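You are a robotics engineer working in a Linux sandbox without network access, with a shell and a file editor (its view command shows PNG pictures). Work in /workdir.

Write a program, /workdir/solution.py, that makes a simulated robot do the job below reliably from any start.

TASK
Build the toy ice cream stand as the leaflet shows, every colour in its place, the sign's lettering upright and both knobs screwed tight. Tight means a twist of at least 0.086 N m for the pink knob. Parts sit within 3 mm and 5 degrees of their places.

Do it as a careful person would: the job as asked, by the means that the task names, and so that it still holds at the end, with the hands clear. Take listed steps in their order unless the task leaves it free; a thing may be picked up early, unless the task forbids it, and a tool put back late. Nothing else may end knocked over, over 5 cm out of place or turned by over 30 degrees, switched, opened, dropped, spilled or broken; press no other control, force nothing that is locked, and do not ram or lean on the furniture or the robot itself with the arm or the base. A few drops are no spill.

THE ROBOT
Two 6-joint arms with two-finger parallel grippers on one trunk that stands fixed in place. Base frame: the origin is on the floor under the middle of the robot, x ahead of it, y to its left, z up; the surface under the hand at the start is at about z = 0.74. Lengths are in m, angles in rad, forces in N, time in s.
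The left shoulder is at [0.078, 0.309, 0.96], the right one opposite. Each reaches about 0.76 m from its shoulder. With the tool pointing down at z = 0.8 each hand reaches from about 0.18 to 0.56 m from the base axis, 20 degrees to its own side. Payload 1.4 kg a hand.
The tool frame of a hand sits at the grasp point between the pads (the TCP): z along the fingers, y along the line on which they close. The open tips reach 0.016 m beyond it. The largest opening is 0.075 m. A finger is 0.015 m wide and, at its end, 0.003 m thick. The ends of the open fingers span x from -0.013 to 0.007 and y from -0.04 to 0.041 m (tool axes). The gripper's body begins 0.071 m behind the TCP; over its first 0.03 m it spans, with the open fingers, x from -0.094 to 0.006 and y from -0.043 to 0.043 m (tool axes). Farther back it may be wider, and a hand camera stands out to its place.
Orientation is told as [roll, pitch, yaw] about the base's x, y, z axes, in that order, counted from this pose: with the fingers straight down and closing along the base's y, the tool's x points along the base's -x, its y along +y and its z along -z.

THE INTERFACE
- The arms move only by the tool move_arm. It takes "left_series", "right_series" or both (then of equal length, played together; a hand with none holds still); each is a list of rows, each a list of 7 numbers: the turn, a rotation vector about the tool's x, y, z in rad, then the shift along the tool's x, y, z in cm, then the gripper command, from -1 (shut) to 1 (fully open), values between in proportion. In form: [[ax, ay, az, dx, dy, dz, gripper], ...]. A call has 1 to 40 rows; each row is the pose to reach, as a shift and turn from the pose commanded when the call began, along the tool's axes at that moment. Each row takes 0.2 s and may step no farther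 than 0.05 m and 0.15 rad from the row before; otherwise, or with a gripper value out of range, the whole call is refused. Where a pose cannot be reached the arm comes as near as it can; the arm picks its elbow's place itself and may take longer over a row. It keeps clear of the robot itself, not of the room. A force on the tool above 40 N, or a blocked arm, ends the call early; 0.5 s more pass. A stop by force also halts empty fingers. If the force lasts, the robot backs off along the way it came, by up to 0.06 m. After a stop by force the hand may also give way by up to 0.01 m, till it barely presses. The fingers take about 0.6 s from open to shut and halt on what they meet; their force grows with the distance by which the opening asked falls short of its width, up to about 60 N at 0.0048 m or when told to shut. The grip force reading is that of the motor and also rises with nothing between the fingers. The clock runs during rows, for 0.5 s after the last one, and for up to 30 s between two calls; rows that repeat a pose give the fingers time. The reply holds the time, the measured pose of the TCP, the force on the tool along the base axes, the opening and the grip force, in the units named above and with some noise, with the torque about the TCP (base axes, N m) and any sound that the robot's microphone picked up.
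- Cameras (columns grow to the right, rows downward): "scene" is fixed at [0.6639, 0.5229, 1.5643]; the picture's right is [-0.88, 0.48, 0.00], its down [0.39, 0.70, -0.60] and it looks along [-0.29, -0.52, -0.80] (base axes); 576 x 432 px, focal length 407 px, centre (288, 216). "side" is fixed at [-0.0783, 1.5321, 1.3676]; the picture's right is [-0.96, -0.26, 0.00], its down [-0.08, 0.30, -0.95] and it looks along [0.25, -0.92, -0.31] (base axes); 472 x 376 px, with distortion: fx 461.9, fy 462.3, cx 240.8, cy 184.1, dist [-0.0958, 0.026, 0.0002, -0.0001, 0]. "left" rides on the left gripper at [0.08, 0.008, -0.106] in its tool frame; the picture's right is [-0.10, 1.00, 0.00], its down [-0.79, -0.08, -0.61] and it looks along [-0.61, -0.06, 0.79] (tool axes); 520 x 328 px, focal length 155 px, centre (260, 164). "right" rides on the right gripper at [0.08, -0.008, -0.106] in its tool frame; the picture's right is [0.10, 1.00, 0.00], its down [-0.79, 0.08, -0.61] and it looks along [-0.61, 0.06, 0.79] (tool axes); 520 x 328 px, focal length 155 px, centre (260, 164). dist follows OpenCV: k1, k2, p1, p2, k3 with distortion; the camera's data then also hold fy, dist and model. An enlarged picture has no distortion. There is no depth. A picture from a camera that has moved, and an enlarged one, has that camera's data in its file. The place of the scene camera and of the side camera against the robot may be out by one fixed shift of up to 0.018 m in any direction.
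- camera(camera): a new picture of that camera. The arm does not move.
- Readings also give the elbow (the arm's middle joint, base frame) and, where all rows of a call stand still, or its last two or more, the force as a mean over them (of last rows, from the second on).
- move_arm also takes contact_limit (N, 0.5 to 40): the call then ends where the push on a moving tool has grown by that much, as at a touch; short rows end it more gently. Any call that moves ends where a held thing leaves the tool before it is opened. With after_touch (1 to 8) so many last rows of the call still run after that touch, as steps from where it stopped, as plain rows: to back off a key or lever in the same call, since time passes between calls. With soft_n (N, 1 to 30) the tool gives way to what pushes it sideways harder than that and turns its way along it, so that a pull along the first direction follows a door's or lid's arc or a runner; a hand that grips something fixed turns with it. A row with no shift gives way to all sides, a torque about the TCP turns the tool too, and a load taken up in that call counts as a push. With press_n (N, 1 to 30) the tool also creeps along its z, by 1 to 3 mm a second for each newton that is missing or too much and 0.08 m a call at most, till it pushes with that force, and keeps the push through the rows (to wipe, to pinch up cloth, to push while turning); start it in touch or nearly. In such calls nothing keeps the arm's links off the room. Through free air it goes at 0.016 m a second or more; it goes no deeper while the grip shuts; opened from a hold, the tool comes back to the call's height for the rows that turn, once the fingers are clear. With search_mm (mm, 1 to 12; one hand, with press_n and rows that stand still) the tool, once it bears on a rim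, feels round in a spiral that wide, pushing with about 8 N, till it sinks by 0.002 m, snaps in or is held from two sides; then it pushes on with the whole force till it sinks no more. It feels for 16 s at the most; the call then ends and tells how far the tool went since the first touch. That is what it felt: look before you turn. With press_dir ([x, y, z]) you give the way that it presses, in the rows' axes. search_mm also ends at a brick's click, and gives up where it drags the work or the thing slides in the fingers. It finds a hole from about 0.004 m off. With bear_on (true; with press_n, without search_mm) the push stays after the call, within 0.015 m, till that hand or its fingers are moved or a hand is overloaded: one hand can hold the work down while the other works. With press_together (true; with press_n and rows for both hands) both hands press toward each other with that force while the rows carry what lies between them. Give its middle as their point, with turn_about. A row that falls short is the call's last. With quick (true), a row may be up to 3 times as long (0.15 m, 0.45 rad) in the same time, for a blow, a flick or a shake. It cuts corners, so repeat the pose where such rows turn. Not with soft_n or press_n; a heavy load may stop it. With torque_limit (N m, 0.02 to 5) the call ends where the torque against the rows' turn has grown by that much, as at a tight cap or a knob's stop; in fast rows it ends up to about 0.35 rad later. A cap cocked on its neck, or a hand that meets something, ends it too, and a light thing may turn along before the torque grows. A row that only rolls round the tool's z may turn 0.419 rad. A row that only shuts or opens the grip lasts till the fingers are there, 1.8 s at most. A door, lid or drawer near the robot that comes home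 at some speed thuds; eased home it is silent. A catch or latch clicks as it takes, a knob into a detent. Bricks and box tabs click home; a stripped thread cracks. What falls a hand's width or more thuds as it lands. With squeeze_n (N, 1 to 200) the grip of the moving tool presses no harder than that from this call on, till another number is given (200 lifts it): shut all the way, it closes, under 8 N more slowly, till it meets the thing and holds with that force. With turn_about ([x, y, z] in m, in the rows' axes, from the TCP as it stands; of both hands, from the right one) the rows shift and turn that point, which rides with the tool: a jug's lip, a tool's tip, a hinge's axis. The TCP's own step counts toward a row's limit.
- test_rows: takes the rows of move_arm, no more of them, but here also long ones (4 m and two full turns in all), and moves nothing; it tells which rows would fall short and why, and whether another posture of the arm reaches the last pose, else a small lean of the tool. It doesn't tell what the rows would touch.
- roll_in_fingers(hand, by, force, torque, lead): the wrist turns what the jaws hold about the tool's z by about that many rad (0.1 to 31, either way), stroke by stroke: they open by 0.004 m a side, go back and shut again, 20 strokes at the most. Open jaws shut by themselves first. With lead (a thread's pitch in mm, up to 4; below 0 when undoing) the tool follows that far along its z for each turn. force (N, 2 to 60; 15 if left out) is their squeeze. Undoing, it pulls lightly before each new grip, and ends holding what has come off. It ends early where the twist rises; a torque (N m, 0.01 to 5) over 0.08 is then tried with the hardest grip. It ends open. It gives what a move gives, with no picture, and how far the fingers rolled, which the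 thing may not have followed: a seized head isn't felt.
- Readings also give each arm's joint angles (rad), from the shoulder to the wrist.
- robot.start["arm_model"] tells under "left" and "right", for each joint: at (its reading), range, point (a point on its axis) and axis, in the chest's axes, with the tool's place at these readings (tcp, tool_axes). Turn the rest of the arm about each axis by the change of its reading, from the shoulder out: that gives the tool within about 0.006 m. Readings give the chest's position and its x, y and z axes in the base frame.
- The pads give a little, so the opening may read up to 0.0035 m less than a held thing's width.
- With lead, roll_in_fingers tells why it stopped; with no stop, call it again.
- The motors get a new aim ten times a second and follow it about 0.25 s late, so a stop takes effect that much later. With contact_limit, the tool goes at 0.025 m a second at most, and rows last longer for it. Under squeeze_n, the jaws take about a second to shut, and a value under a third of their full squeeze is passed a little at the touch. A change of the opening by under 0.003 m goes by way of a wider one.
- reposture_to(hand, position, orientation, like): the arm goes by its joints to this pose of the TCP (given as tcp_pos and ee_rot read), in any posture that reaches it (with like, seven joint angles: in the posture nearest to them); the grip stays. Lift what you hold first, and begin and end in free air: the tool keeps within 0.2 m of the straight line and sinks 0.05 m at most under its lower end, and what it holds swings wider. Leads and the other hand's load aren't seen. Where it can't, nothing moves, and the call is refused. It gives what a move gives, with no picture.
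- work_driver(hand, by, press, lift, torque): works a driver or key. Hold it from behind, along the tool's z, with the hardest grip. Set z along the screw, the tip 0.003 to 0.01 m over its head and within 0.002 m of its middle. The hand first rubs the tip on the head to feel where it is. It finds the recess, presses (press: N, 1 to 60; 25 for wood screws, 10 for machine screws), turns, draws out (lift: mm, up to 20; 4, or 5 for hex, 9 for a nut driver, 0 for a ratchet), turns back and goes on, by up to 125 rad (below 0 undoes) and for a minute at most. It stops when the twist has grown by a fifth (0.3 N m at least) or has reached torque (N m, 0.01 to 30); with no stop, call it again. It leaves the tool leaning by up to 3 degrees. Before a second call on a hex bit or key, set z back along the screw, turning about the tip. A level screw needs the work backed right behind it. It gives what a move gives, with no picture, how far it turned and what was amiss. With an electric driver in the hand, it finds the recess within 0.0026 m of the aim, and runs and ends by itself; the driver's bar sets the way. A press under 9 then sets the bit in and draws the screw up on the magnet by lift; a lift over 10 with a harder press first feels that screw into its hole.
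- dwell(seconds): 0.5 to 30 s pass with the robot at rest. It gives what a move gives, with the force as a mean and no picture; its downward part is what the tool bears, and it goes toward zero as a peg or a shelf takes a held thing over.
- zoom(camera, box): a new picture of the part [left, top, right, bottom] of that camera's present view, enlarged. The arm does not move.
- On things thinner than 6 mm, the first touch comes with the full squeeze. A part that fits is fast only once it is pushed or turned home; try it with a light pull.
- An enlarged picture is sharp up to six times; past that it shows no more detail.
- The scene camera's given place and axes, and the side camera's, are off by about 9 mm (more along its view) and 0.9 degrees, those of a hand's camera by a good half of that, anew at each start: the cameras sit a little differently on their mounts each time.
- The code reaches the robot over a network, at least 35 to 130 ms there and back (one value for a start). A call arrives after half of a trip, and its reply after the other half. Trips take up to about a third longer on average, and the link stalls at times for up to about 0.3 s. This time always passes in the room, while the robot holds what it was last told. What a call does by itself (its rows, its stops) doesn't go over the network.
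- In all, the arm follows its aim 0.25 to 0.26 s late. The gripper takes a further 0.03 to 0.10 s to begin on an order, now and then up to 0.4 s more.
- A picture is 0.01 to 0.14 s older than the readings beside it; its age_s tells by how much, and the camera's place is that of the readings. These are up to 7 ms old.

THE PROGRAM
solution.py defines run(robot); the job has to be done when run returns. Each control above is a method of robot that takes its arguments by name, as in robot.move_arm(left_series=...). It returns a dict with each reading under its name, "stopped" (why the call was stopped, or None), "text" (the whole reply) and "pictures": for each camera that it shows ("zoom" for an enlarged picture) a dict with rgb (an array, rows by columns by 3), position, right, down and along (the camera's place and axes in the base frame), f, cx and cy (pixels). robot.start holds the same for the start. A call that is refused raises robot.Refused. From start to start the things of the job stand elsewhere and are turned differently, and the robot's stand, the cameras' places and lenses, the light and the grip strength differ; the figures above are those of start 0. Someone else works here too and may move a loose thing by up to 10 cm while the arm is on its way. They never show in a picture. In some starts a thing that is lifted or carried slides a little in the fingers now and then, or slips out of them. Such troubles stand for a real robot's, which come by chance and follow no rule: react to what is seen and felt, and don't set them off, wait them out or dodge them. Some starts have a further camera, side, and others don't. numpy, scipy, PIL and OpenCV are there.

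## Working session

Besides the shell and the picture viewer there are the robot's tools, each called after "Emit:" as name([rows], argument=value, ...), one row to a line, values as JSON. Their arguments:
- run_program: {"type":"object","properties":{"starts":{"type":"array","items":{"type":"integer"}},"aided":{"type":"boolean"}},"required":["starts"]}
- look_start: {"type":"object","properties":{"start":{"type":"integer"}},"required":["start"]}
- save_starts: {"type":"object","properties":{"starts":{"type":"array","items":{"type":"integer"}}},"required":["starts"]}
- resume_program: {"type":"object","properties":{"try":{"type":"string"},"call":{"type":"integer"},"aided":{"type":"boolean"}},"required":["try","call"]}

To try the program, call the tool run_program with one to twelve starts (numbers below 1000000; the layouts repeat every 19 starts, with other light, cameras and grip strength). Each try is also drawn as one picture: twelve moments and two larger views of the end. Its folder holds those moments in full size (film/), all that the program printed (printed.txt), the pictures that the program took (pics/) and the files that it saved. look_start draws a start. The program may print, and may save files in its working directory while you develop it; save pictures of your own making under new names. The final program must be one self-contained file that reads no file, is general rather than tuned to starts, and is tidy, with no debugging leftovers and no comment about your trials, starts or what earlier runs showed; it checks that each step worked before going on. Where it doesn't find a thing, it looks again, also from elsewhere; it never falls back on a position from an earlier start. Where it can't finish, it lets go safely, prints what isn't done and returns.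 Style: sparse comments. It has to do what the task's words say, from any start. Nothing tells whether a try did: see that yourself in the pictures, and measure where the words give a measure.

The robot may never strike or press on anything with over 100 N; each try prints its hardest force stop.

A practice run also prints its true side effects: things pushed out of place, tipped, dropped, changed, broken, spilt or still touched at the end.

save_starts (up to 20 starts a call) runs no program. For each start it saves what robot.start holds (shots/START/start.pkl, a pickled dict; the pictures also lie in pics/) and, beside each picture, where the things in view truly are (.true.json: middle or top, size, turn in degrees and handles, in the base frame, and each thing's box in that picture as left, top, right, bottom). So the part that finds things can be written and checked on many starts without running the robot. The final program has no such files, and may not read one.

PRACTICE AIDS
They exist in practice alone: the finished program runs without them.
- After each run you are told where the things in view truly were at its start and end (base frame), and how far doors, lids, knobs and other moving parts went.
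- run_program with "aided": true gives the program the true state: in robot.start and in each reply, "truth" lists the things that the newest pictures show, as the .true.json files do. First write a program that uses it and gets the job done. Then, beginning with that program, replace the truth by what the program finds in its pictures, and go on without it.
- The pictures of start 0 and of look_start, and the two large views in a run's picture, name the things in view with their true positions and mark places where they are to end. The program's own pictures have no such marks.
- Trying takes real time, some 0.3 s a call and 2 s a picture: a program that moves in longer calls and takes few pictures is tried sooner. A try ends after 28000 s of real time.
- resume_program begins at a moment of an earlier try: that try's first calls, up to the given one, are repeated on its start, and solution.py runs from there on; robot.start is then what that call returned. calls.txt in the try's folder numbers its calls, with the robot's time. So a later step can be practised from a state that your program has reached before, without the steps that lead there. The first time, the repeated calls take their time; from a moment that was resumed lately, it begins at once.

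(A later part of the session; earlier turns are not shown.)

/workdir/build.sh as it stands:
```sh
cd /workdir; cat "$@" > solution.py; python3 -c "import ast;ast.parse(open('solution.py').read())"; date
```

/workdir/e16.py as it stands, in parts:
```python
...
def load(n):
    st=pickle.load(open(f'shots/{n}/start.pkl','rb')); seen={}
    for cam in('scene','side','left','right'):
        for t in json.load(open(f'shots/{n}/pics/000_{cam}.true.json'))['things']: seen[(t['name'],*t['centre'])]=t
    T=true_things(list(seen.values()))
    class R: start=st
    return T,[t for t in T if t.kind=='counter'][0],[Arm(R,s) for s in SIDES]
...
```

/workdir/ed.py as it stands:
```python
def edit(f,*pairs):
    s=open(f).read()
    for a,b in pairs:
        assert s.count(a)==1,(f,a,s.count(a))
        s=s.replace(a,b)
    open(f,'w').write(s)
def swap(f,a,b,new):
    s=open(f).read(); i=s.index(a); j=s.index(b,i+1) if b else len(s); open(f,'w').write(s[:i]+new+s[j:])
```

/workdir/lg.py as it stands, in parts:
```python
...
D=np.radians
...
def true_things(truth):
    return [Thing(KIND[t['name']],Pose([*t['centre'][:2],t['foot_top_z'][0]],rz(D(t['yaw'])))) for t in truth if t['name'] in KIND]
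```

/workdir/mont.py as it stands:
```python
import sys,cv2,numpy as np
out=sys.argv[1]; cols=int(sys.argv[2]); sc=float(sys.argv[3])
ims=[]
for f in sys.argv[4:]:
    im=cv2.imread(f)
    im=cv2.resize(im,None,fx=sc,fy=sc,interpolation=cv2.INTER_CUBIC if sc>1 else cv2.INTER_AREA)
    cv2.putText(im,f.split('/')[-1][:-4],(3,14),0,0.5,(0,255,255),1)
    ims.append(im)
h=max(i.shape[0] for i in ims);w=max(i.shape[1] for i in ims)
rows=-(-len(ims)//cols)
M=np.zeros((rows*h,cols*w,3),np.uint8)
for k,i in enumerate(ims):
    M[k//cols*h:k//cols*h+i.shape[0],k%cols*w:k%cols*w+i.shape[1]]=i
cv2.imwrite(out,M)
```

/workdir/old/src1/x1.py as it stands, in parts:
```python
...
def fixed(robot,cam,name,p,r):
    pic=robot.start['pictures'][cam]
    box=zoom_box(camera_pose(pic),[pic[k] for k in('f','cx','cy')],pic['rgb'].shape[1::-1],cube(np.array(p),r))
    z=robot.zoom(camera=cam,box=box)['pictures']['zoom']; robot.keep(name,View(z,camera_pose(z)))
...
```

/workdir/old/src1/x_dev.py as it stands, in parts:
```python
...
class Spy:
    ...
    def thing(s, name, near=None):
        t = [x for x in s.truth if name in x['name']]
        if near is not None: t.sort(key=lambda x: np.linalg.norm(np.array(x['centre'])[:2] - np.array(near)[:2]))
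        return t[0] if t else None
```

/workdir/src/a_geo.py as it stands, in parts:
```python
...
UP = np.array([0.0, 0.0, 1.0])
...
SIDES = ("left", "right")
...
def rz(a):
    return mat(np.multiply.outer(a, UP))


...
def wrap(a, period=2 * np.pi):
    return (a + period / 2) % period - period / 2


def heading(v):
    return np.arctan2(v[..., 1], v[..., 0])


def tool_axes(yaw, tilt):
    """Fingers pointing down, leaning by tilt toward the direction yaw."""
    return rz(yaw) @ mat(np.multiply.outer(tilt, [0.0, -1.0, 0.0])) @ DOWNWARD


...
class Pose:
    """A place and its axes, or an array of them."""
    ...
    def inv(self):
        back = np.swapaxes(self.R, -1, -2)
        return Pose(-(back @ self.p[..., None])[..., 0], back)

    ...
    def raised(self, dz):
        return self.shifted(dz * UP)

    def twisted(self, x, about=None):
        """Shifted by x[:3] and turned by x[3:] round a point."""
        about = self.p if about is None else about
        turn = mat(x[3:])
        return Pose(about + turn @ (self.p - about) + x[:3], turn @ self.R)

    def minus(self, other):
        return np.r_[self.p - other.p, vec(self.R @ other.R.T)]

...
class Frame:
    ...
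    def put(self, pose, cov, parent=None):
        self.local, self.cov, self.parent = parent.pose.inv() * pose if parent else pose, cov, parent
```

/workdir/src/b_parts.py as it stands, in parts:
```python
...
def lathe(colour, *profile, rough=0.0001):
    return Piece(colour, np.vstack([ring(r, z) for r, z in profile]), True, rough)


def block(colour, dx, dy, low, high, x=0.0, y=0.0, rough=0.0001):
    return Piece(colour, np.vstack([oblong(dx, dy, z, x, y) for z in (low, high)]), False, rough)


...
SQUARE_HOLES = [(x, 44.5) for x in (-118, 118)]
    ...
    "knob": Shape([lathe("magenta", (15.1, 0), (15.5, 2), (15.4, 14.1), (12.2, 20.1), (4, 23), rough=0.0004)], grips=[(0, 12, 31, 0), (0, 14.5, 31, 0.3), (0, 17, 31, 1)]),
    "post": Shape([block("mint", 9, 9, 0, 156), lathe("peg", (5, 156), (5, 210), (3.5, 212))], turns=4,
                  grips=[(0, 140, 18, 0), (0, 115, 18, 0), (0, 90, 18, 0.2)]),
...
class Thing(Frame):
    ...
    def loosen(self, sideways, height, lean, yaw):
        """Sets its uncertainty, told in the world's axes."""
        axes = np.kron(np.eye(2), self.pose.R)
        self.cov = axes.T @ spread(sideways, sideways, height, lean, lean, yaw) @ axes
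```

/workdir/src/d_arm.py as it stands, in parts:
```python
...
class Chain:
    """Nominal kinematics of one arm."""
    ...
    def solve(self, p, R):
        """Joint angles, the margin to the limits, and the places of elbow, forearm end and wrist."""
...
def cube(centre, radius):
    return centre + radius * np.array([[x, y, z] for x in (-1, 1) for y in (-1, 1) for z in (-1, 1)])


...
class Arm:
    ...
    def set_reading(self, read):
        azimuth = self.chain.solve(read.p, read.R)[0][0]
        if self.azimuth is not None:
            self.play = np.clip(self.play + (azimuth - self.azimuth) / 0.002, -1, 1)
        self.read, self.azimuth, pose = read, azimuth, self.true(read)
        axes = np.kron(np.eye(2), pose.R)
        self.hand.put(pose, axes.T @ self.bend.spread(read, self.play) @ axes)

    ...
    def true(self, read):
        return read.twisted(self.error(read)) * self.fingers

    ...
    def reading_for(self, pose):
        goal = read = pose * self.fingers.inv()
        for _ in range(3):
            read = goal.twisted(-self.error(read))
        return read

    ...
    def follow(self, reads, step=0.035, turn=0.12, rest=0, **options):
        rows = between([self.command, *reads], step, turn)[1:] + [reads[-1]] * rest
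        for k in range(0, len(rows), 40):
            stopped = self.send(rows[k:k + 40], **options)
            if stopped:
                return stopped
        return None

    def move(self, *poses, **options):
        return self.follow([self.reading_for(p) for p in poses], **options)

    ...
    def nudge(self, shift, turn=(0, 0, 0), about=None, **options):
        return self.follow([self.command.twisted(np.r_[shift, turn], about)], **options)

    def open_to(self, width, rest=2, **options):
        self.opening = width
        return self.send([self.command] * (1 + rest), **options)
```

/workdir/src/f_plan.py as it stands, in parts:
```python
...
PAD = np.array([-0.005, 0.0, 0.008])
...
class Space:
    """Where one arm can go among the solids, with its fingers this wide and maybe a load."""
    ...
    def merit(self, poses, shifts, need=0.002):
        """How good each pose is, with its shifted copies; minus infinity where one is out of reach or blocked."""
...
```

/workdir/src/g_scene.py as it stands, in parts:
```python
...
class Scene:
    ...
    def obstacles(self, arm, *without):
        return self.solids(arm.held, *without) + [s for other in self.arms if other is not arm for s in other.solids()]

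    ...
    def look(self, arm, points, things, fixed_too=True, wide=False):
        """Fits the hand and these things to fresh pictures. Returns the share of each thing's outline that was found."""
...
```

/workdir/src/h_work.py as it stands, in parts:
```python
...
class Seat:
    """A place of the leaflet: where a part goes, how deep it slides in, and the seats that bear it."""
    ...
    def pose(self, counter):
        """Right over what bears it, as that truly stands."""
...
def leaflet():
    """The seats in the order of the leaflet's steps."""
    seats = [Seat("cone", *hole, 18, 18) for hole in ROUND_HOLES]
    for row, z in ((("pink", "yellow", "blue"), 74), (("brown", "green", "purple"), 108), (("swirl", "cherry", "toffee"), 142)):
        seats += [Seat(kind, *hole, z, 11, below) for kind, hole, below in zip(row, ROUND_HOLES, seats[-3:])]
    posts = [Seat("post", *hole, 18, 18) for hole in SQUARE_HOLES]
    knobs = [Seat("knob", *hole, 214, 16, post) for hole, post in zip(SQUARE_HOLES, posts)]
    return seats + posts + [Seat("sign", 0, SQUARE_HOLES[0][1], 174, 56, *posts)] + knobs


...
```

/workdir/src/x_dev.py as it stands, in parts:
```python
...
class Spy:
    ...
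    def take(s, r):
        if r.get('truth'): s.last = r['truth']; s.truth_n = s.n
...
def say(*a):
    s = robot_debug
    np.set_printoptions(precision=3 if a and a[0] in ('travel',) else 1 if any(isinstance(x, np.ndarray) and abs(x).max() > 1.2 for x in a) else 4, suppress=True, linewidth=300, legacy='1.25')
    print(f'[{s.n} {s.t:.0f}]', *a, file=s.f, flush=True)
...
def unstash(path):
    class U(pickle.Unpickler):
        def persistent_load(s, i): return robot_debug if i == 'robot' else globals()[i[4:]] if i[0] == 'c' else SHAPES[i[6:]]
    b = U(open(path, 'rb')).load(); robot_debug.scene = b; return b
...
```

View /workdir/v/a.png

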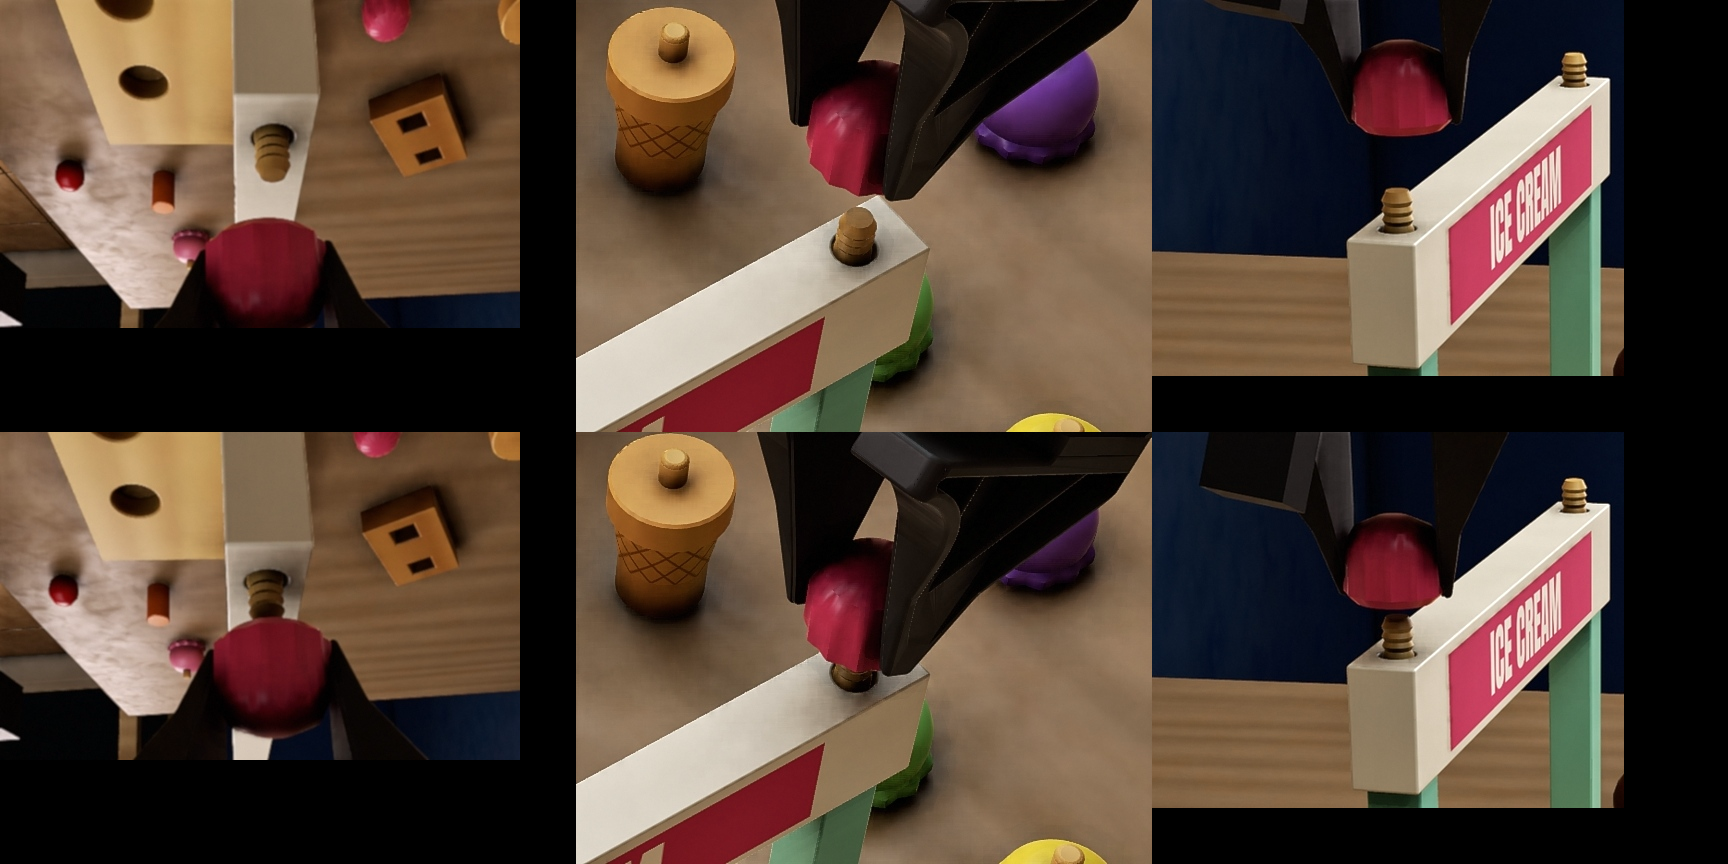

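```bash
cd /workdir && python3 - <<'E'
from ed import edit
edit('src/b_parts.py',('block("mint", 9, 9, 0, 156), lathe("peg", (5, 156), (5, 210), (3.5, 212))','block("mint", 9, 9, 0, 160), lathe("peg", (5, 160), (5, 210), (3.5, 212))'))
edit('src/h_work.py',('Seat("knob", *hole, 214, 16, post)','Seat("knob", *hole, 218, 12, post)'),('174, 56, *posts','178, 52, *posts'))
E
cat > e21.py <<'E'
from lg import *
for n in range(19):
    st=pickle.load(open(f'shots/{n}/start.pkl','rb'))
    T=json.load(open(f'shots/{n}/pics/000_scene.true.json'))['things']
    C=[t for t in true_things(T) if t.kind=='counter'][0]
    ch={s:Chain(st['arm_model'][s],np.array(st['chest position'])) for s in SIDES}
    if n==0: print(ch['left'].range, ch['left'].base)
    line=f'{n:2d} '
    for h in SQUARE_HOLES:
        p=C.pose(np.array([*h,218+6+14])/1000)
        line+=f' | {p[0]:.2f} {p[1]:+.2f} '
        best=[]
        for s in SIDES:
            yaws=np.radians(np.arange(-180,180,3))+heading(p-ch[s].base)
            r=[]
            for tilt in (0,10,20,30,40,50,60):
                R=tool_axes(yaws,D(tilt)); m=ch[s].solve(p-R@PAD,R)[1]>0.04
                r.append(m.sum()*3)
            best.append((max(r),s[0],r))
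        b=max(best); line+=b[1]+' '+' '.join('%3d'%v for v in b[2])
    print(line)
E
python3 e21.py
```

```text
[[-2.5831  3.0194]
 [-1.5359  2.0595]
 [ 0.0349  3.0543]
 [-1.5359  1.5359]
 [ 0.0349  3.1067]
 [-2.0595  2.0595]] [0.06   0.2999 0.96  ]
 0  | 0.39 +0.13 l 204 225 189 177 171 165 159 | 0.41 -0.11 r  90 189 177 171 165 165 159
 1  | 0.50 +0.07 l   0   0  75 129 141 147 147 | 0.49 -0.17 r   0   0 141 153 153 153 153
 2  | 0.44 +0.06 l   0  39 141 153 153 153 153 | 0.45 -0.17 r  42 159 165 165 165 159 159
 3  | 0.45 +0.06 l   0   0 135 147 153 153 153 | 0.46 -0.17 r   6 141 159 165 159 159 153
 4  | 0.36 +0.07 l 150 213 189 177 171 165 159 | 0.60 +0.05 l   0   0   0   0  39  87 111
 5  | 0.51 +0.04 l   0   0   0  87 117 135 141 | 0.51 -0.20 r   0   0 123 141 153 153 153
 6  | 0.35 -0.13 r 243 231 207 189 177 165 159 | 0.34 +0.11 l 243 231 201 189 177 165 159
 7  | 0.47 +0.03 l   0   0  93 129 141 147 147 | 0.45 -0.21 r  90 189 177 171 165 165 159
 8  | 0.48 +0.08 l   0   0 111 141 147 153 153 | 0.49 -0.16 r   0  27 141 153 153 153 153
 9  | 0.46 +0.07 l   0   0 135 147 153 153 153 | 0.47 -0.16 r   0 123 153 159 159 159 153
10  | 0.35 +0.09 l 243 231 195 183 171 165 159 | 0.58 +0.11 l   0   0   0   0  93 117 129
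11  | 0.39 -0.09 r 120 201 183 177 171 165 159 | 0.52 +0.11 l   0   0  63 123 141 147 147
12  | 0.50 +0.00 l   0   0   0  75 117 129 141 | 0.50 -0.23 r   0  27 141 153 153 153 153
13  | 0.32 +0.03 l 162 213 189 177 171 165 159 | 0.55 +0.07 l   0   0   0  51 105 123 135
14  | 0.54 +0.07 l   0   0   0  81 117 129 141 | 0.48 -0.16 r   0  75 147 153 159 159 153
15  | 0.47 +0.01 r   0   0   0 111 135 141 147 | 0.43 -0.23 r 150 213 189 177 171 165 159
16  | 0.50 +0.13 l   0   0 111 141 147 153 153 | 0.50 -0.11 r   0   0 105 135 147 147 147
17  | 0.43 +0.01 l   0   0 123 141 153 153 153 | 0.39 -0.22 r 243 231 201 189 177 165 159
18  | 0.39 +0.01 l   0  99 147 159 159 159 153 | 0.40 -0.22 r 243 231 201 183 177 165 159
```

```bash
cd /workdir && cat > exp.py <<'E'
def shots(b, seat, tag):
    p = seat.pose(b.counter).p
    ims = [c.take(cube(p + 0.008 * UP, 0.035))['rgb'] for c in b.fixed]
    cv2.imwrite('S%s.jpg' % tag, np.hstack([cv2.resize(i, (int(i.shape[1] * 300 / i.shape[0]), 300)) for i in ims])[:, :, ::-1])
@guarded
def run(robot):
    b = unstash('/workdir/runs/016_start7/on.pkl')
    for s, t in zip(b.seats, leaflet()): s.local, s.depth = t.local, t.depth
    for s in b.seats[12:14]: s.thing.local.p[2] = 0.018
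    arm = b.arms[0]; seat = b.seats[15]; thing = arm.held
    axis = seat.pose(b.counter).p
    grasp = thing.local.inv(); grasp = Pose(np.zeros(3), rz(-heading(grasp.R[:, 2]))) * grasp
    mid = heading(axis - arm.chain.base)
    yaws = mid + np.arange(-36, 36) * np.pi / 36
    tools = Pose(np.tile(axis, (72, 1)), rz(yaws)) * grasp
    sp = Space(arm, b.obstacles(arm), 0.043)
    free = np.isfinite(sp.merit(tools, [0 * UP, 0.012 * UP], 0.0))
    lo, hi = yaws[free].min(), yaws[free].max()
    now = mid + wrap(heading(arm.pose.R[:, 2]) - mid)
    say('range', np.degrees([lo, hi, now]), free.astype(int), 'lag', arm.command.minus(arm.read) * 1000)
    def at(yaw, h): return Pose(axis + h * UP, rz(yaw)) * grasp
    def state(tag):
        P = arm.pose * grasp.inv()
        say(tag, 'yaw %.0f' % np.degrees(P.yaw), (P.p - axis) * 1000, 'lean %.1f' % np.degrees(P.lean), 'F', arm.force, 'T', arm.torque, 'w %.4f' % arm.width, 'lag', arm.command.minus(arm.read) * 1000)
        return P.p[2] - axis[2]
    h = state('start'); shots(b, seat, '00')
    def sweep(a, c, h, dh, press, tag):
        n = int(np.ceil(abs(c - a) / 0.5))
        for k in range(1, n + 1):
            ys = np.linspace(a + (c - a) * (k - 1) / n, a + (c - a) * k / n, 6)[1:]
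            lag = arm.command.minus(arm.read); lag[2] = 0.003 - press
            reads = [arm.reading_for(at(y, h + dh * (y - a) / (c - a))).twisted(lag) for y in ys]
            st = arm.follow(reads, rest=1)
            hh = state('  ' + tag)
            if st: say('STOP', st)
        return hh
    h = sweep(now, hi, h, 0, 0.008, 'back')
    for i in range(5):
        h = sweep(hi, lo, h, -0.003 * (hi - lo) / 6.28, 0.008, 'turn'); shots(b, seat, '%da' % (i + 1))
        arm.follow([arm.read.raised(0.003)], rest=1); state('relax')
        arm.open_to(0.043); state('open'); shots(b, seat, '%db' % (i + 1))
        sweep(lo, hi, h, 0, 0, 'free')
        arm.open_to(0, squeeze_n=25); h = state('shut')
E
bash build.sh src/[a-w]_*.py src/x_dev.py exp.py
```

```text
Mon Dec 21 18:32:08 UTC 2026
```

Emit:
resume_program(try="016_start7", call=153, aided=true)

```text
start 7: the program ran to its end; ended at 309 s after 92 calls; force stops 0; side effects: ices knob1 is still touched; picture: runs/017_start7/film.png
truly, at the start (base frame, m): toy ice cream counter middle [0.411, -0.085, 0.758], turned -95.0 degrees; toy cone middle [0.284, 0.148, 0.773], turned -29.0 degrees; pink toy scoop middle [0.354, -0.462, 0.762], turned 80.0 degrees; brown toy scoop middle [0.439, -0.461, 0.762], turned -94.0 degrees; toy cream swirl middle [0.572, 0.09, 0.757], turned 120.0 degrees; toy cone middle [0.624, -0.094, 0.773], turned 30.0 degrees; yellow toy scoop middle [0.475, 0.147, 0.762], turned 15.0 degrees; green toy scoop middle [0.385, 0.151, 0.762], turned -56.0 degrees; toy cherry middle [0.265, -0.296, 0.754], turned -7.0 degrees; toy cone middle [0.256, 0.281, 0.773], turned 35.0 degrees; blue toy scoop middle [0.45, -0.298, 0.762], turned -16.0 degrees; purple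 toy scoop middle [0.352, 0.265, 0.762], turned 145.0 degrees; toy toffee stick middle [0.351, -0.323, 0.759], turned 168.0 degrees; green post middle [0.583, -0.231, 0.851], turned -63.0 degrees; green post middle [0.609, -0.28, 0.851], turned -63.0 degrees; ice cream sign middle [0.255, -0.101, 0.76], turned -92.0 degrees
truly, at the end (base frame, m): toy ice cream counter middle [0.411, -0.085, 0.758], turned -95.0 degrees; toy cone middle [0.284, 0.148, 0.773], turned -29.0 degrees; pink toy scoop middle [0.354, -0.462, 0.762], turned 80.0 degrees; brown toy scoop middle [0.439, -0.461, 0.762], turned -94.0 degrees; toy cream swirl middle [0.572, 0.09, 0.757], turned 120.0 degrees; toy cone middle [0.624, -0.094, 0.773], turned 30.0 degrees; yellow toy scoop middle [0.475, 0.147, 0.762], turned 15.0 degrees; green toy scoop middle [0.385, 0.151, 0.762], turned -56.0 degrees; toy cherry middle [0.265, -0.296, 0.754], turned -7.0 degrees; toy cone middle [0.256, 0.281, 0.773], turned 35.0 degrees; blue toy scoop middle [0.45, -0.298, 0.762], turned -16.0 degrees; purple toy scoop middle [0.352, 0.265, 0.762], turned 145.0 degrees; toy toffee stick middle [0.351, -0.323, 0.759], turned 168.0 degrees; green post middle [0.473, 0.025, 0.864], turned -95.0 degrees; green post middle [0.446, -0.209, 0.864], turned -95.0 degrees; ice cream sign middle [0.463, -0.095, 0.939], turned -97.0 degrees
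```

```bash
cd /workdir && cut -c1-230 runs/017_start7/dbg.txt; cd runs/017_start7; python3 ../../mont.py /workdir/v/a.png 3 0.75 S*.jpg
```

```text
[0 0] range [-104.5   35.5  -86.8] [0 0 0 0 0 0 0 0 0 0 0 0 0 0 0 0 0 0 0 0 0 0 1 1 1 1 1 1 1 1 1 1 1 1 1 1 1 1 1 1 1 1 1 1 1 1 1 1 1 1 1 0 0 0 0 0 0 0 0 0 0 0 0 0 0 0 0 0 0 0 0 0] lag [ 2.5 -1.3 -8.3  9.  -4.1 -2.1]
[0 0] start yaw -87 [-1.3 -0.7 11.4] lean 0.8 F [ 2.  -0.5  4.9] T [0.2 0.2 0. ] w 0.0290 lag [ 2.5 -1.3 -8.3  9.  -4.1 -2.1]
[3 188]   back yaw -65 [ 1.5 -1.7 12.1] lean 0.8 F [ 3.8 -2.   4.9] T [ 0.1  0.2 -0.5] w 0.0284 lag [ 1.1  0.4 -5.8  5.9  9.1 39.6]
[4 190]   back yaw -37 [ 3.5 -2.1 12.2] lean 0.6 F [0.2 0.3 0.9] T [-0.  -0.1 -0.2] w 0.0285 lag [-2.2  2.4 -6.  13.6 17.8 25.5]
[5 192]   back yaw -14 [-1.6 -0.3 12.5] lean 0.4 F [-0.8  1.5  0.3] T [-0.   0.  -0.4] w 0.0288 lag [-0.6  2.8 -6.1  7.2 15.3 38.2]
[6 194]   back yaw 12 [ 1.8  0.3 12.7] lean 0.2 F [-2.9  3.1 -1.6] T [-0.1 -0.  -0.3] w 0.0284 lag [-2.5  2.5 -6.2  8.3 11.3 29.4]
[7 196]   back yaw 36 [ 1.3  2.2 12.7] lean 0.7 F [-3.6  6.2 -1.7] T [-0.1 -0.1 -0.5] w 0.0284 lag [-3.6  0.3 -6.4  4.2 22.9 24.3]
[8 198]   turn yaw 9 [ 0.5 -1.4 13.3] lean 0.6 F [ 2.  -1.6  1.8] T [0.  0.  0.1] w 0.0284 lag [ -5.1   0.2  -5.9   6.9  33.7 -10.3]
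[9 200]   turn yaw -21 [ 0.3 -2.6 13.4] lean 0.2 F [ 5.  -3.9  1.7] T [-0.  -0.1  0.1] w 0.0284 lag [-5.4  2.8 -6.2 10.6 31.5 -6.1]
[10 202]   turn yaw -49 [-1.6 -0.6 12.7] lean 0.4 F [ 0.8 -2.2  0.8] T [-0.  0.  0.] w 0.0284 lag [-3.9  3.4 -5.7 16.6 27.5 -0.9]
[11 203]   turn yaw -77 [-1.  -0.1 11.7] lean 0.4 F [-0.7  0.3  0.2] T [0. 0. 0.] w 0.0284 lag [-2.9  3.5 -4.8 17.7 20.5  1.1]
[12 205]   turn yaw -105 [-1.4  0.6 11.3] lean 0.2 F [-3.3  1.5 -0.8] T [ 0. -0.  0.] w 0.0284 lag [-1.5  2.9 -4.8 15.8 17.1  2.8]
[15 206] relax yaw -105 [-1.2  0.7 11.9] lean 0.1 F [-3.1  0.6 -2.7] T [-0.  -0.1  0. ] w 0.0284 lag [ 0.1  0.3  2.4 -0.4  1.9  2.9]
[16 208] open yaw -105 [-0.4  0.4 13.5] lean 0.1 F [-0.8  0.5 -0.9] T [ 0. -0.  0.] w 0.0435 lag [-0.4  1.   0.7  1.1  5.9  3.2]
[19 209]   free yaw -76 [ 0.8  2.9 12.3] lean 0.6 F [ 2.3 -0.7  0.4] T [-0.  0.  0.] w 0.0435 lag [-0.8 -1.1  2.3  0.5 -3.8  3.1]
[20 211]   free yaw -48 [-0.6 -0.1 11.4] lean 0.5 F [ 2.3 -0.3  1.8] T [ 0.   0.1 -0.1] w 0.0435 lag [ -0.3  -1.    3.1  -2.6 -12.7   3.2]
[21 213]   free yaw -20 [ 0.3 -0.6 14.8] lean 0.8 F [-1.1  1.  -0.1] T [ 0. -0.  0.] w 0.0435 lag [-0.4 -0.4 -0.6  1.2  0.2  3.1]
[22 215]   free yaw 8 [-0.6  0.2 14.9] lean 0.3 F [-1.8  1.3 -1.1] T [-0.  0.  0.] w 0.0435 lag [ 0.2 -0.6 -0.6  7.6  0.1 -1.2]
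[23 217]   free yaw 35 [ 0.5 -0.8 15.4] lean 0.2 F [-5.2  4.9 -2.5] T [-0.1 -0.  -0.1] w 0.0435 lag [-0.3  0.2 -1.2  5.8  3.5  4.1]
[24 219] shut yaw 36 [ 1.7 -1.6 14.9] lean 0.4 F [-1.9  2.4  0.4] T [-0.1 -0.1 -0. ] w 0.0295 lag [-1.5  1.  -0.7  5.9  6.  -0.6]
[25 220]   turn yaw 7 [-0.5 -2.8 14.8] lean 0.7 F [ 3.9 -5.1  4.8] T [0.  0.1 0. ] w 0.0295 lag [-2.   2.2 -5.3 11.7 17.  -2.2]
[26 222]   turn yaw -21 [ 1.  -2.3 14.4] lean 0.7 F [-0.2 -0.1  0.5] T [-0.1  0.   0. ] w 0.0295 lag [-2.9  4.4 -5.  23.3 15.8 -0.4]
[27 224]   turn yaw -48 [-2.1  0.1 13.5] lean 0.2 F [ 0.3 -1.   0.4] T [-0.1  0.   0. ] w 0.0294 lag [-0.8  4.4 -4.3 24.5 13.2 -4.2]
[28 226]   turn yaw -77 [-1.5  1.3 12.9] lean 0.5 F [-1.5  0.  -1.1] T [-0.1 -0.   0. ] w 0.0294 lag [ 0.6  3.  -3.8 19.7  5.2  2.8]
[29 228]   turn yaw -104 [-0.6  1.6 13.3] lean 0.3 F [ 7.  -3.9  4.3] T [0.  0.1 0.1] w 0.0294 lag [ 1.2  1.4 -4.5 14.5  4.7 -1.6]
[32 229] relax yaw -104 [-0.4  1.4 14. ] lean 0.5 F [-2.   0.5  0.2] T [-0. -0. -0.] w 0.0294 lag [-0.1  0.4  2.3 -1.4 -4.  -0.3]
[33 230] open yaw -104 [-0.3  1.2 12. ] lean 0.6 F [ 2.3 -1.3  0.9] T [0. 0. 0.] w 0.0432 lag [-0.1  0.8  4.4 -2.  -5.6  0.7]
[36 232]   free yaw -76 [ 0.9  2.7 13.1] lean 0.4 F [1.  0.2 0.8] T [ 0.1  0.1 -0. ] w 0.0432 lag [ -0.2  -0.6   3.3  -7.4 -10.3  -1.5]
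[37 234]   free yaw -49 [-0.3  0.2 13.9] lean 0.3 F [ 1.4 -0.3  0.7] T [0. 0. 0.] w 0.0432 lag [ 0.1 -0.9  2.3 -2.4 -9.9 -0.2]
[38 236]   free yaw -21 [ 1.  -0.3 17.3] lean 0.7 F [ 4.6 -3.   2.6] T [ 0.1  0.  -0. ] w 0.0432 lag [-0.8 -0.7 -1.2  2.1  0.5  3. ]
[39 238]   free yaw 8 [-0.4 -0.1 17.1] lean 0.1 F [-0.4  0.9  0.6] T [-0. -0.  0.] w 0.0432 lag [-0.4 -0.6 -0.8  3.6  1.8 -0. ]
[40 239]   free yaw 35 [-0.7 -0.2 16.3] lean 0.2 F [-1.5  1.5 -1.2] T [-0. -0. -0.] w 0.0432 lag [ 0.3 -0.4 -0.1  6.1  3.3  4.1]
[41 241] shut yaw 35 [ 3.3 -2.9 18.5] lean 1.0 F [ 1.6 -1.1  1.4] T [-0.1  0.  -0.1] w 0.0291 lag [-3.6  2.2 -2.5 12.2 16.4  1.9]
[42 243]   turn yaw 8 [-0.7 -3.7 18.3] lean 0.6 F [ 1.1 -0.8  2.3] T [-0.1  0.   0. ] w 0.0291 lag [ -3.8   4.4  -5.1  19.9  23.7 -11.5]
[43 245]   turn yaw -21 [-1.4 -0.7 18. ] lean 0.6 F [ 3.2 -4.   3.7] T [-0.   0.1  0.1] w 0.0290 lag [-2.5  5.  -4.9 26.1 17.1 -0.2]
[44 247]   turn yaw -48 [-1.6  0.8 17.2] lean 0.5 F [-0.2 -0.4  0.8] T [-0.1  0.1  0.1] w 0.0292 lag [-1.1  4.2 -4.3 23.5  9.5 -0.9]
[45 249]   turn yaw -76 [-1.6  0.9 16.5] lean 0.5 F [-4.8  2.1 -0.1] T [-0. -0. -0.] w 0.0289 lag [ 0.4  3.3 -3.8 17.3  3.8 -2.6]
[46 251]   turn yaw -104 [-0.3  1.7 16.6] lean 0.4 F [-2.6  0.2  0.7] T [-0.  0.  0.] w 0.0289 lag [ 0.7  1.6 -4.3 10.5  4.8 -3.4]
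[49 252] relax yaw -104 [ 0.4  1.3 17.5] lean 0.4 F [ 7.  -2.7  2.8] T [0. 0. 0.] w 0.0289 lag [-0.4  0.9  2.2 -0.9 -2.4  0.6]
[50 253] open yaw -104 [-0.6  1.7 18.4] lean 0.5 F [-1.1  0.8 -1.2] T [ 0.  -0.1  0. ] w 0.0430 lag [ 0.4  0.3  1.3 -1.4 -4.   0.7]
[53 255]   free yaw -76 [ 1.5  2.1 16.8] lean 0.1 F [-4.6  3.7 -2.8] T [-0.  -0.1 -0.1] w 0.0430 lag [-0.2 -0.4  2.9 -3.5 -4.  -0.2]
[54 257]   free yaw -49 [ 0.3  0.2 17.2] lean 0.4 F [ 0.7 -0.6  1.4] T [-0.  0. -0.] w 0.0430 lag [ -0.6  -0.7   2.5  -3.4 -10.5   1.9]
[55 259]   free yaw -21 [-0.3 -0.2 20.9] lean 0.8 F [-0.3  1.1 -1. ] T [-0.  -0.  -0.1] w 0.0430 lag [-0.1 -0.5 -1.5  1.9  1.7  5.1]
[56 260]   free yaw 8 [-0.2 -0.3 20.5] lean 0.2 F [-2.   1.2 -0.9] T [-0.  0. -0.] w 0.0430 lag [ 0.1 -0.2 -0.8 -0.1 -0.4  3. ]
[57 262]   free yaw 36 [ 6.3 -5.5 19.7] lean 1.8 F [-2.7  4.1 -2.4] T [-0.2 -0.1 -0. ] w 0.0430 lag [-6.   5.1 -0.4 22.3 20.9  2.5]
[58 264] shut yaw 36 [ 8.1 -6.1 20.1] lean 2.1 F [-3.   4.1 -0.3] T [-0.2 -0.2 -0. ] w 0.0290 lag [-7.7  5.7 -0.9 21.2 28.8  3.7]
[59 266]   turn yaw 8 [-2.7 -2.6 20.9] lean 0.6 F [ 1.5 -2.3  0.9] T [-0.1 -0.1  0. ] w 0.0287 lag [ -6.    6.8  -6.1  30.4  35.4 -11.5]
[60 268]   turn yaw -21 [-2.4 -1.8 21.1] lean 0.9 F [ 2.9 -3.8  2.2] T [-0.2 -0.   0.1] w 0.0286 lag [-3.8  8.6 -6.3 36.9 21.   0. ]
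[61 270]   turn yaw -49 [-3.5  2.  20. ] lean 0.8 F [-1.1  0.2  0.3] T [-0.2  0.1  0. ] w 0.0287 lag [-0.6  6.6 -5.4 36.   6.4  6. ]
[62 271]   turn yaw -76 [-3.6  2.7 19.3] lean 0.9 F [-2.7  1.2 -0.5] T [-0.1  0.1  0. ] w 0.0287 lag [ 2.9  4.  -5.1 22.9 -1.2  1.8]
[63 273]   turn yaw -104 [-0.7  2.7 19.2] lean 0.7 F [-3.8  2.  -0.3] T [-0.   0.1  0. ] w 0.0287 lag [ 3.6  1.4 -5.2 12.1 -5.9 -5.8]
[66 274] relax yaw -104 [ 0.3  1.9 19.6] lean 0.6 F [-3.6  2.3  0.5] T [-0.1 -0.1 -0. ] w 0.0286 lag [-0.8  1.1  2.6  1.9 -0.7 -3. ]
[67 276] open yaw -104 [-0.7  2.6 19.3] lean 0.9 F [ 0.5 -0.5 -0.6] T [-0. -0.  0.] w 0.0426 lag [ 0.1  0.3  2.9 -1.4 -4.  -4.3]
[70 278]   free yaw -77 [ 1.2  2.5 19. ] lean 0.3 F [-0.4  0.4 -0.4] T [-0.1  0.  -0. ] w 0.0426 lag [-0.3 -0.9  3.4  0.2 -8.5  2.3]
[71 279]   free yaw -48 [ 0.4 -0.5 19.8] lean 0.2 F [ 1.9 -0.7  0.5] T [ 0.   0.1 -0. ] w 0.0426 lag [-0.7 -0.4  2.3 -0.6 -5.6 -1.7]
[72 281]   free yaw -21 [-0.3  0.3 22.3] lean 0.4 F [0.6 0.3 0.1] T [-0. -0. -0.] w 0.0426 lag [-0.3 -0.8 -0.2 -0.1  1.   4.6]
[73 283]   free yaw 8 [ 0.  -0.5 22.4] lean 0.3 F [-1.1  0.9 -0.7] T [-0.1  0.  -0. ] w 0.0426 lag [-0.3 -0.2 -0.3  2.5  5.5  3.9]
[74 285]   free yaw 36 [ 4.4 -4.6 22.2] lean 1.9 F [-1.9  2.6 -2.1] T [-0.1 -0.1 -0.1] w 0.0425 lag [-4.4  4.2 -0.4 28.8 24.6  3.5]
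[75 287] shut yaw 35 [ 9.  -6.7 24.2] lean 2.7 F [-2.8  4.2  0.4] T [-0.2 -0.2 -0. ] w 0.0287 lag [-8.8  6.3 -2.7 32.1 42.2  6.1]
[76 288]   turn yaw 8 [-3.5 -4.8 24.6] lean 0.7 F [ 0.3 -1.9  1.1] T [-0.2 -0.1  0.1] w 0.0284 lag [-6.5  9.6 -5.6 43.1 36.  -9.3]
[77 290]   turn yaw -21 [-3.8 -1.3 24.7] lean 0.9 F [ 2.8 -3.9  2.6] T [-0.1  0.1  0.1] w 0.0284 lag [-2.9 10.9 -5.9 49.6 21.5  2.1]
[78 292]   turn yaw -49 [-4.4  2.3 23.8] lean 1.1 F [-1.  -0.6  0.9] T [-0.1  0.1  0. ] w 0.0284 lag [ 1.2  8.7 -5.1 39.1  4.5  7. ]
[79 294]   turn yaw -76 [-3.   2.9 23. ] lean 0.8 F [-2.1  0.2 -0.4] T [-0.1  0.1  0. ] w 0.0284 lag [ 4.   5.9 -4.6 27.2 -4.7  6.8]
[80 296]   turn yaw -104 [-0.7  2.8 23.1] lean 0.5 F [-5.   2.4 -0.2] T [-0.   0.1  0. ] w 0.0284 lag [ 4.7  3.1 -5.1 19.7 -6.  -3.3]
[83 297] relax yaw -103 [ 1.8  1.4 23.9] lean 0.3 F [-3.7  1.3  0.7] T [-0.1 -0.1  0. ] w 0.0283 lag [-1.9  2.2  2.1  4.2  3.  -7.7]
[84 298] open yaw -104 [ 6.4 -1.7 27.2] lean 1.3 F [-1.7 -0.4 -1.4] T [-0.1 -0.1  0.1] w 0.0434 lag [-6.8  4.5 -1.5 17.8 23.2 -3.7]
[87 300]   free yaw -76 [-5.5  6.6 22.9] lean 2.3 F [ 1.5 -0.3  0.4] T [0. 0. 0.] w 0.0434 lag [ -0.7  -0.4   3.8  -2.1 -11.4  -2.6]
[88 302]   free yaw -49 [-0.3  0.3 23.5] lean 0.5 F [0.3 0.3 0.3] T [-0.  0.  0.] w 0.0434 lag [-0.2 -0.7  2.4 -3.9 -2.3  1.1]
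[89 304]   free yaw -21 [ 0.5  0.1 26.7] lean 0.4 F [-1.   1.1 -0.6] T [-0. -0. -0.] w 0.0434 lag [-0.7 -0.8 -0.7  0.2  2.7  3.6]
[90 305]   free yaw 8 [-1.3  0.1 26.6] lean 0.3 F [-1.2  1.3 -1. ] T [ 0. -0. -0.] w 0.0434 lag [ 0.5 -0.8 -0.4 -1.6 -1.4  3.4]
[91 307]   free yaw 35 [ 8.6 -7.4 25.1] lean 3.0 F [-3.1  4.4 -4.3] T [-0.2 -0.3 -0. ] w 0.0434 lag [-7.6  6.3  0.4 34.3 36.4  4.9]
[92 309] shut yaw 36 [ 7.7 -8.8 26.5] lean 3.5 F [-4.3  6.9 -1. ] T [-0.3 -0.2 -0.1] w 0.0275 lag [-6.7  7.7 -1.1 45.3 39.  -3.2]
[92 309] real 169 s
```

View /workdir/v/a.png

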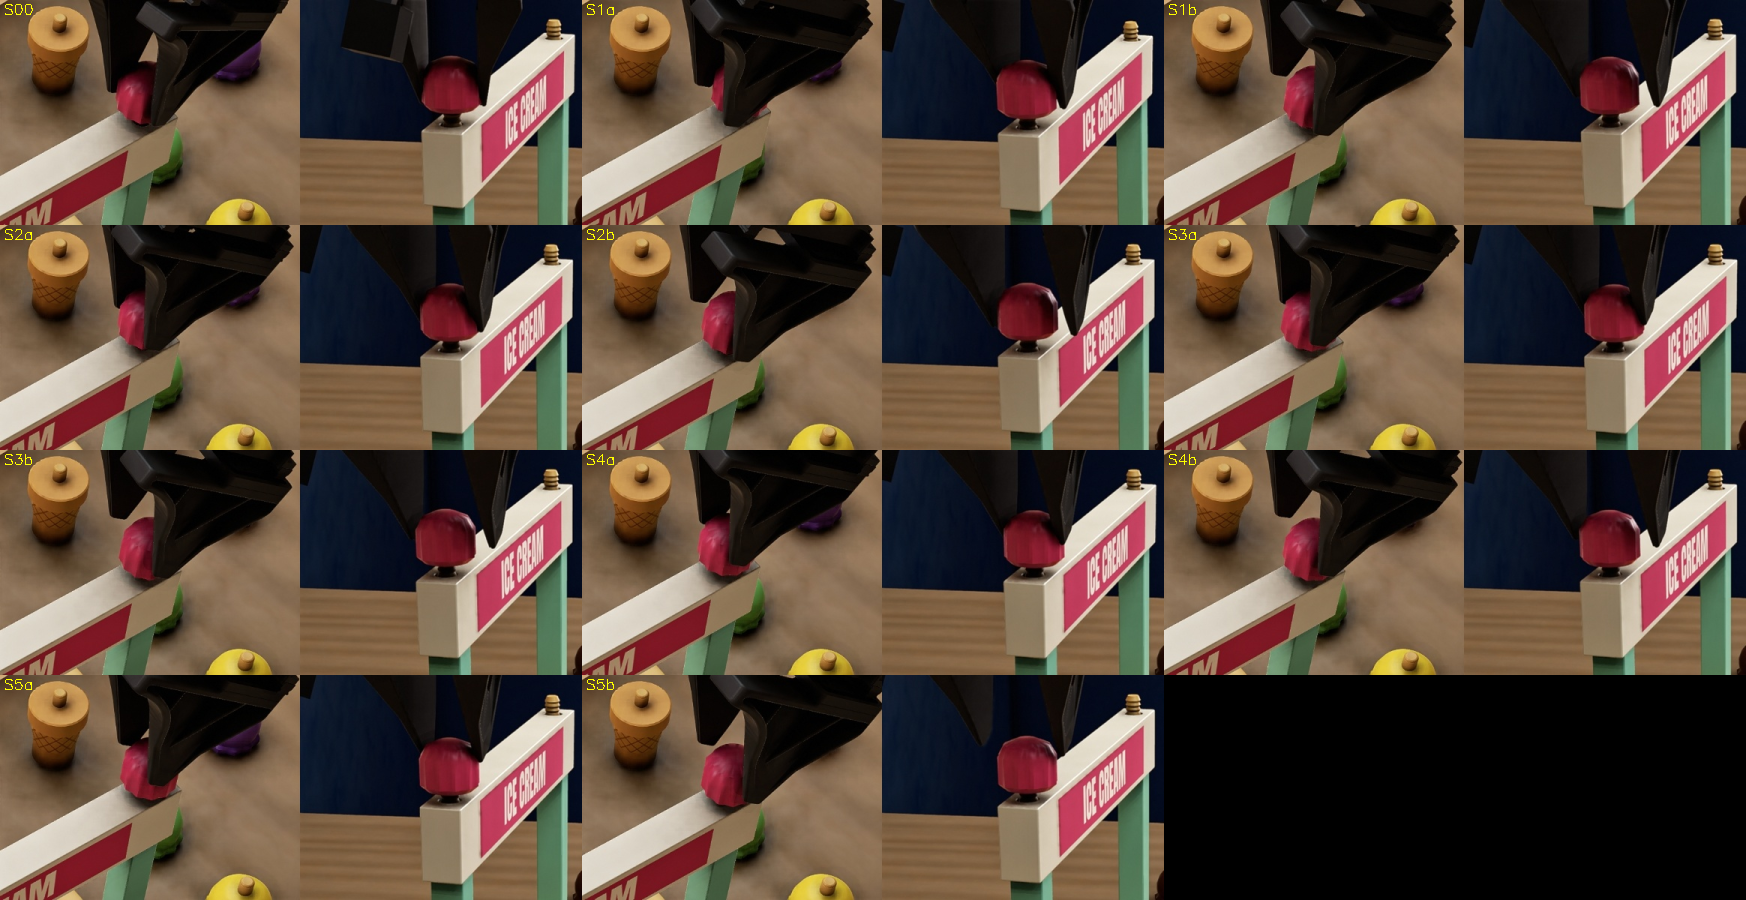

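```bash
cd /workdir && ls runs/017_start7/pics | head -8; python3 - <<'E'
import cv2,glob,numpy as np
fs=sorted(glob.glob('runs/017_start7/S*.jpg'))
ims=[]
for f in fs:
    if 'a.jpg' in f: continue
    im=cv2.imread(f)[60:200,520:680]
    im=cv2.resize(im,None,fx=2.5,fy=2.5,interpolation=cv2.INTER_CUBIC); im=np.uint8(255*(im/255)**0.6)
    for y in range(0,350,25): cv2.line(im,(0,y),(12,y),(0,255,255),1)
    ims.append(im)
cv2.imwrite('v/a.png',np.vstack([np.hstack(ims[:3]),np.hstack(ims[3:6])]))
E
```

```text
177_zoom.json
177_zoom.png
178_zoom.json
178_zoom.png
191_zoom.json
191_zoom.png
192_zoom.json
192_zoom.png
```

View /workdir/v/a.png

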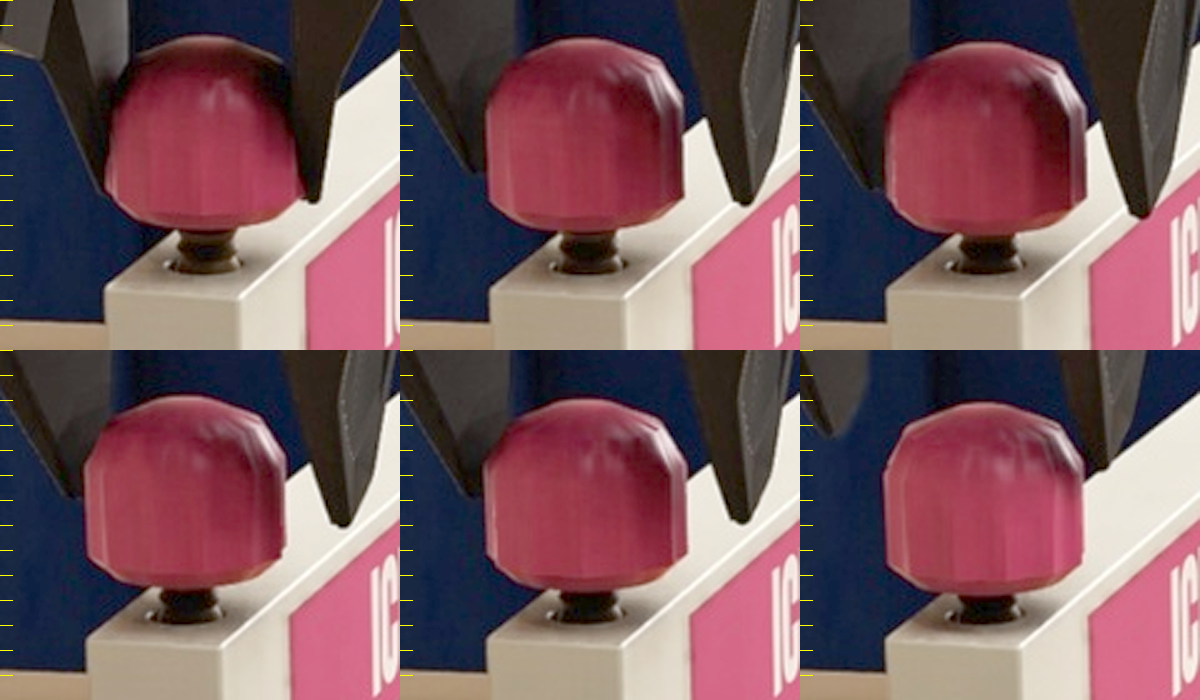

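```bash
cd /workdir && cat > exp.py <<'E'
def shots(b, seat, tag):
    p = seat.pose(b.counter).p
    ims = [c.take(cube(p + 0.008 * UP, 0.025))['rgb'] for c in b.fixed[1:]]
    cv2.imwrite('S%s.jpg' % tag, np.hstack([cv2.resize(i, (int(i.shape[1] * 300 / i.shape[0]), 300)) for i in ims])[:, :, ::-1])
@guarded
def run(robot):
    b = unstash('/workdir/runs/016_start7/on.pkl')
    for s, t in zip(b.seats, leaflet()): s.local, s.depth = t.local, t.depth
    for s in b.seats[12:14]: s.thing.local.p[2] = 0.018
    arm = b.arms[0]; seat = b.seats[15]; thing = arm.held
    axis = seat.pose(b.counter).p
    grasp = thing.local.inv(); grasp = Pose(np.zeros(3), rz(-heading(grasp.R[:, 2]))) * grasp
    lo, hi = D(-104), D(28)
    def at(yaw, h): return Pose(axis + h * UP, rz(yaw)) * grasp
    def state(tag, st=None):
        P = arm.pose * grasp.inv()
        say(tag, 'yaw %.0f' % np.degrees(P.yaw), (P.p - axis) * 1000, 'F', arm.force, 'T %.2f %.2f %.2f' % tuple(arm.torque), 'w %.4f' % arm.width, 'lag', arm.command.minus(arm.read) * 1000, st or '')
        return P.yaw
    def sweep(a, c, h, **o):
        return arm.move(*[at(y, h) for y in np.linspace(a, c, int(abs(c - a) / 0.135) + 2)[1:]], turn=0.145, rest=2, **o)
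    now = state('start')
    arm.nudge(0.012 * UP, step=0.004, rest=2); state('pull 12')
    arm.nudge(0.004 * UP, step=0.004, rest=2); state('pull 16'); shots(b, seat, '00')
    arm.move(at(now, 0.011), rest=2); state('back')
    thing.put(thing.pose, None, b.counter); arm.held = None; seat.thing = thing
    h = 0.011; extra = 0
    for i in range(30):
        arm.open_to(0.047); state('open')
        if i % 3 == 0 or extra:
            thing.put(Pose(axis + h * UP), None, b.counter); thing.loosen(0.001, 0.002, 0.01, 0.01)
            b.look(arm, cube(axis + 0.01 * UP, 0.03), [thing, b.seats[14].thing, b.seats[12].thing]); arm.set_reading(arm.read)
            h = thing.pose.p[2] - axis[2]; say('KNOB', i, (thing.pose.p - axis) * 1000); shots(b, seat, '%02d' % (i + 1))
        sweep(now, hi, max(h, 0) + 0.001); state('free')
        arm.open_to(0, squeeze_n=[25, 25, 15, 25, 40, 200][extra]); state('shut')
        st = sweep(hi, lo, max(h, 0), **({} if extra > 1 else dict(torque_limit=0.15))); now = state('turn', st)
        h -= 0.0015 * (hi - now) / 6.28
        if st and h < 0.002 or extra: extra += 1
        if extra > 5: break
    arm.open_to(0.047); state('open'); shots(b, seat, '99')
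E
bash build.sh src/[a-w]_*.py src/x_dev.py exp.py
```

```text
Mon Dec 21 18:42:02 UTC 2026
```

Emit:
resume_program(try="016_start7", call=153, aided=true)

```text
start 7: the program ran to its end; ended at 596 s after 166 calls; force stops 0; side effects: ices knob1 is still touched; picture: runs/018_start7/film.png
truly, at the start (base frame, m): toy ice cream counter middle [0.411, -0.085, 0.758], turned -95.0 degrees; toy cone middle [0.284, 0.148, 0.773], turned -29.0 degrees; pink toy scoop middle [0.354, -0.462, 0.762], turned 80.0 degrees; brown toy scoop middle [0.439, -0.461, 0.762], turned -94.0 degrees; toy cream swirl middle [0.572, 0.09, 0.757], turned 120.0 degrees; toy cone middle [0.624, -0.094, 0.773], turned 30.0 degrees; yellow toy scoop middle [0.475, 0.147, 0.762], turned 15.0 degrees; green toy scoop middle [0.385, 0.151, 0.762], turned -56.0 degrees; toy cherry middle [0.265, -0.296, 0.754], turned -7.0 degrees; toy cone middle [0.256, 0.281, 0.773], turned 35.0 degrees; blue toy scoop middle [0.45, -0.298, 0.762], turned -16.0 degrees; purple toy scoop middle [0.352, 0.265, 0.762], turned 145.0 degrees; toy toffee stick middle [0.351, -0.323, 0.759], turned 168.0 degrees; green post middle [0.583, -0.231, 0.851], turned -63.0 degrees; green post middle [0.609, -0.28, 0.851], turned -63.0 degrees; ice cream sign middle [0.255, -0.101, 0.76], turned -92.0 degrees
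truly, at the end (base frame, m): toy ice cream counter middle [0.411, -0.085, 0.758], turned -95.0 degrees; toy cone middle [0.284, 0.148, 0.773], turned -29.0 degrees; pink toy scoop middle [0.354, -0.462, 0.762], turned 80.0 degrees; brown toy scoop middle [0.439, -0.461, 0.762], turned -94.0 degrees; toy cream swirl middle [0.572, 0.09, 0.757], turned 120.0 degrees; toy cone middle [0.624, -0.094, 0.773], turned 30.0 degrees; yellow toy scoop middle [0.475, 0.147, 0.762], turned 15.0 degrees; green toy scoop middle [0.385, 0.151, 0.762], turned -56.0 degrees; toy cherry middle [0.265, -0.296, 0.754], turned -7.0 degrees; toy cone middle [0.256, 0.281, 0.773], turned 35.0 degrees; blue toy scoop middle [0.45, -0.298, 0.762], turned -16.0 degrees; purple toy scoop middle [0.352, 0.265, 0.762], turned 145.0 degrees; toy toffee stick middle [0.351, -0.323, 0.759], turned 168.0 degrees; green post middle [0.456, 0.03, 0.864], turned -95.0 degrees; green post middle [0.439, -0.206, 0.864], turned -95.0 degrees; ice cream sign middle [0.442, -0.087, 0.938], turned -93.0 degrees
```

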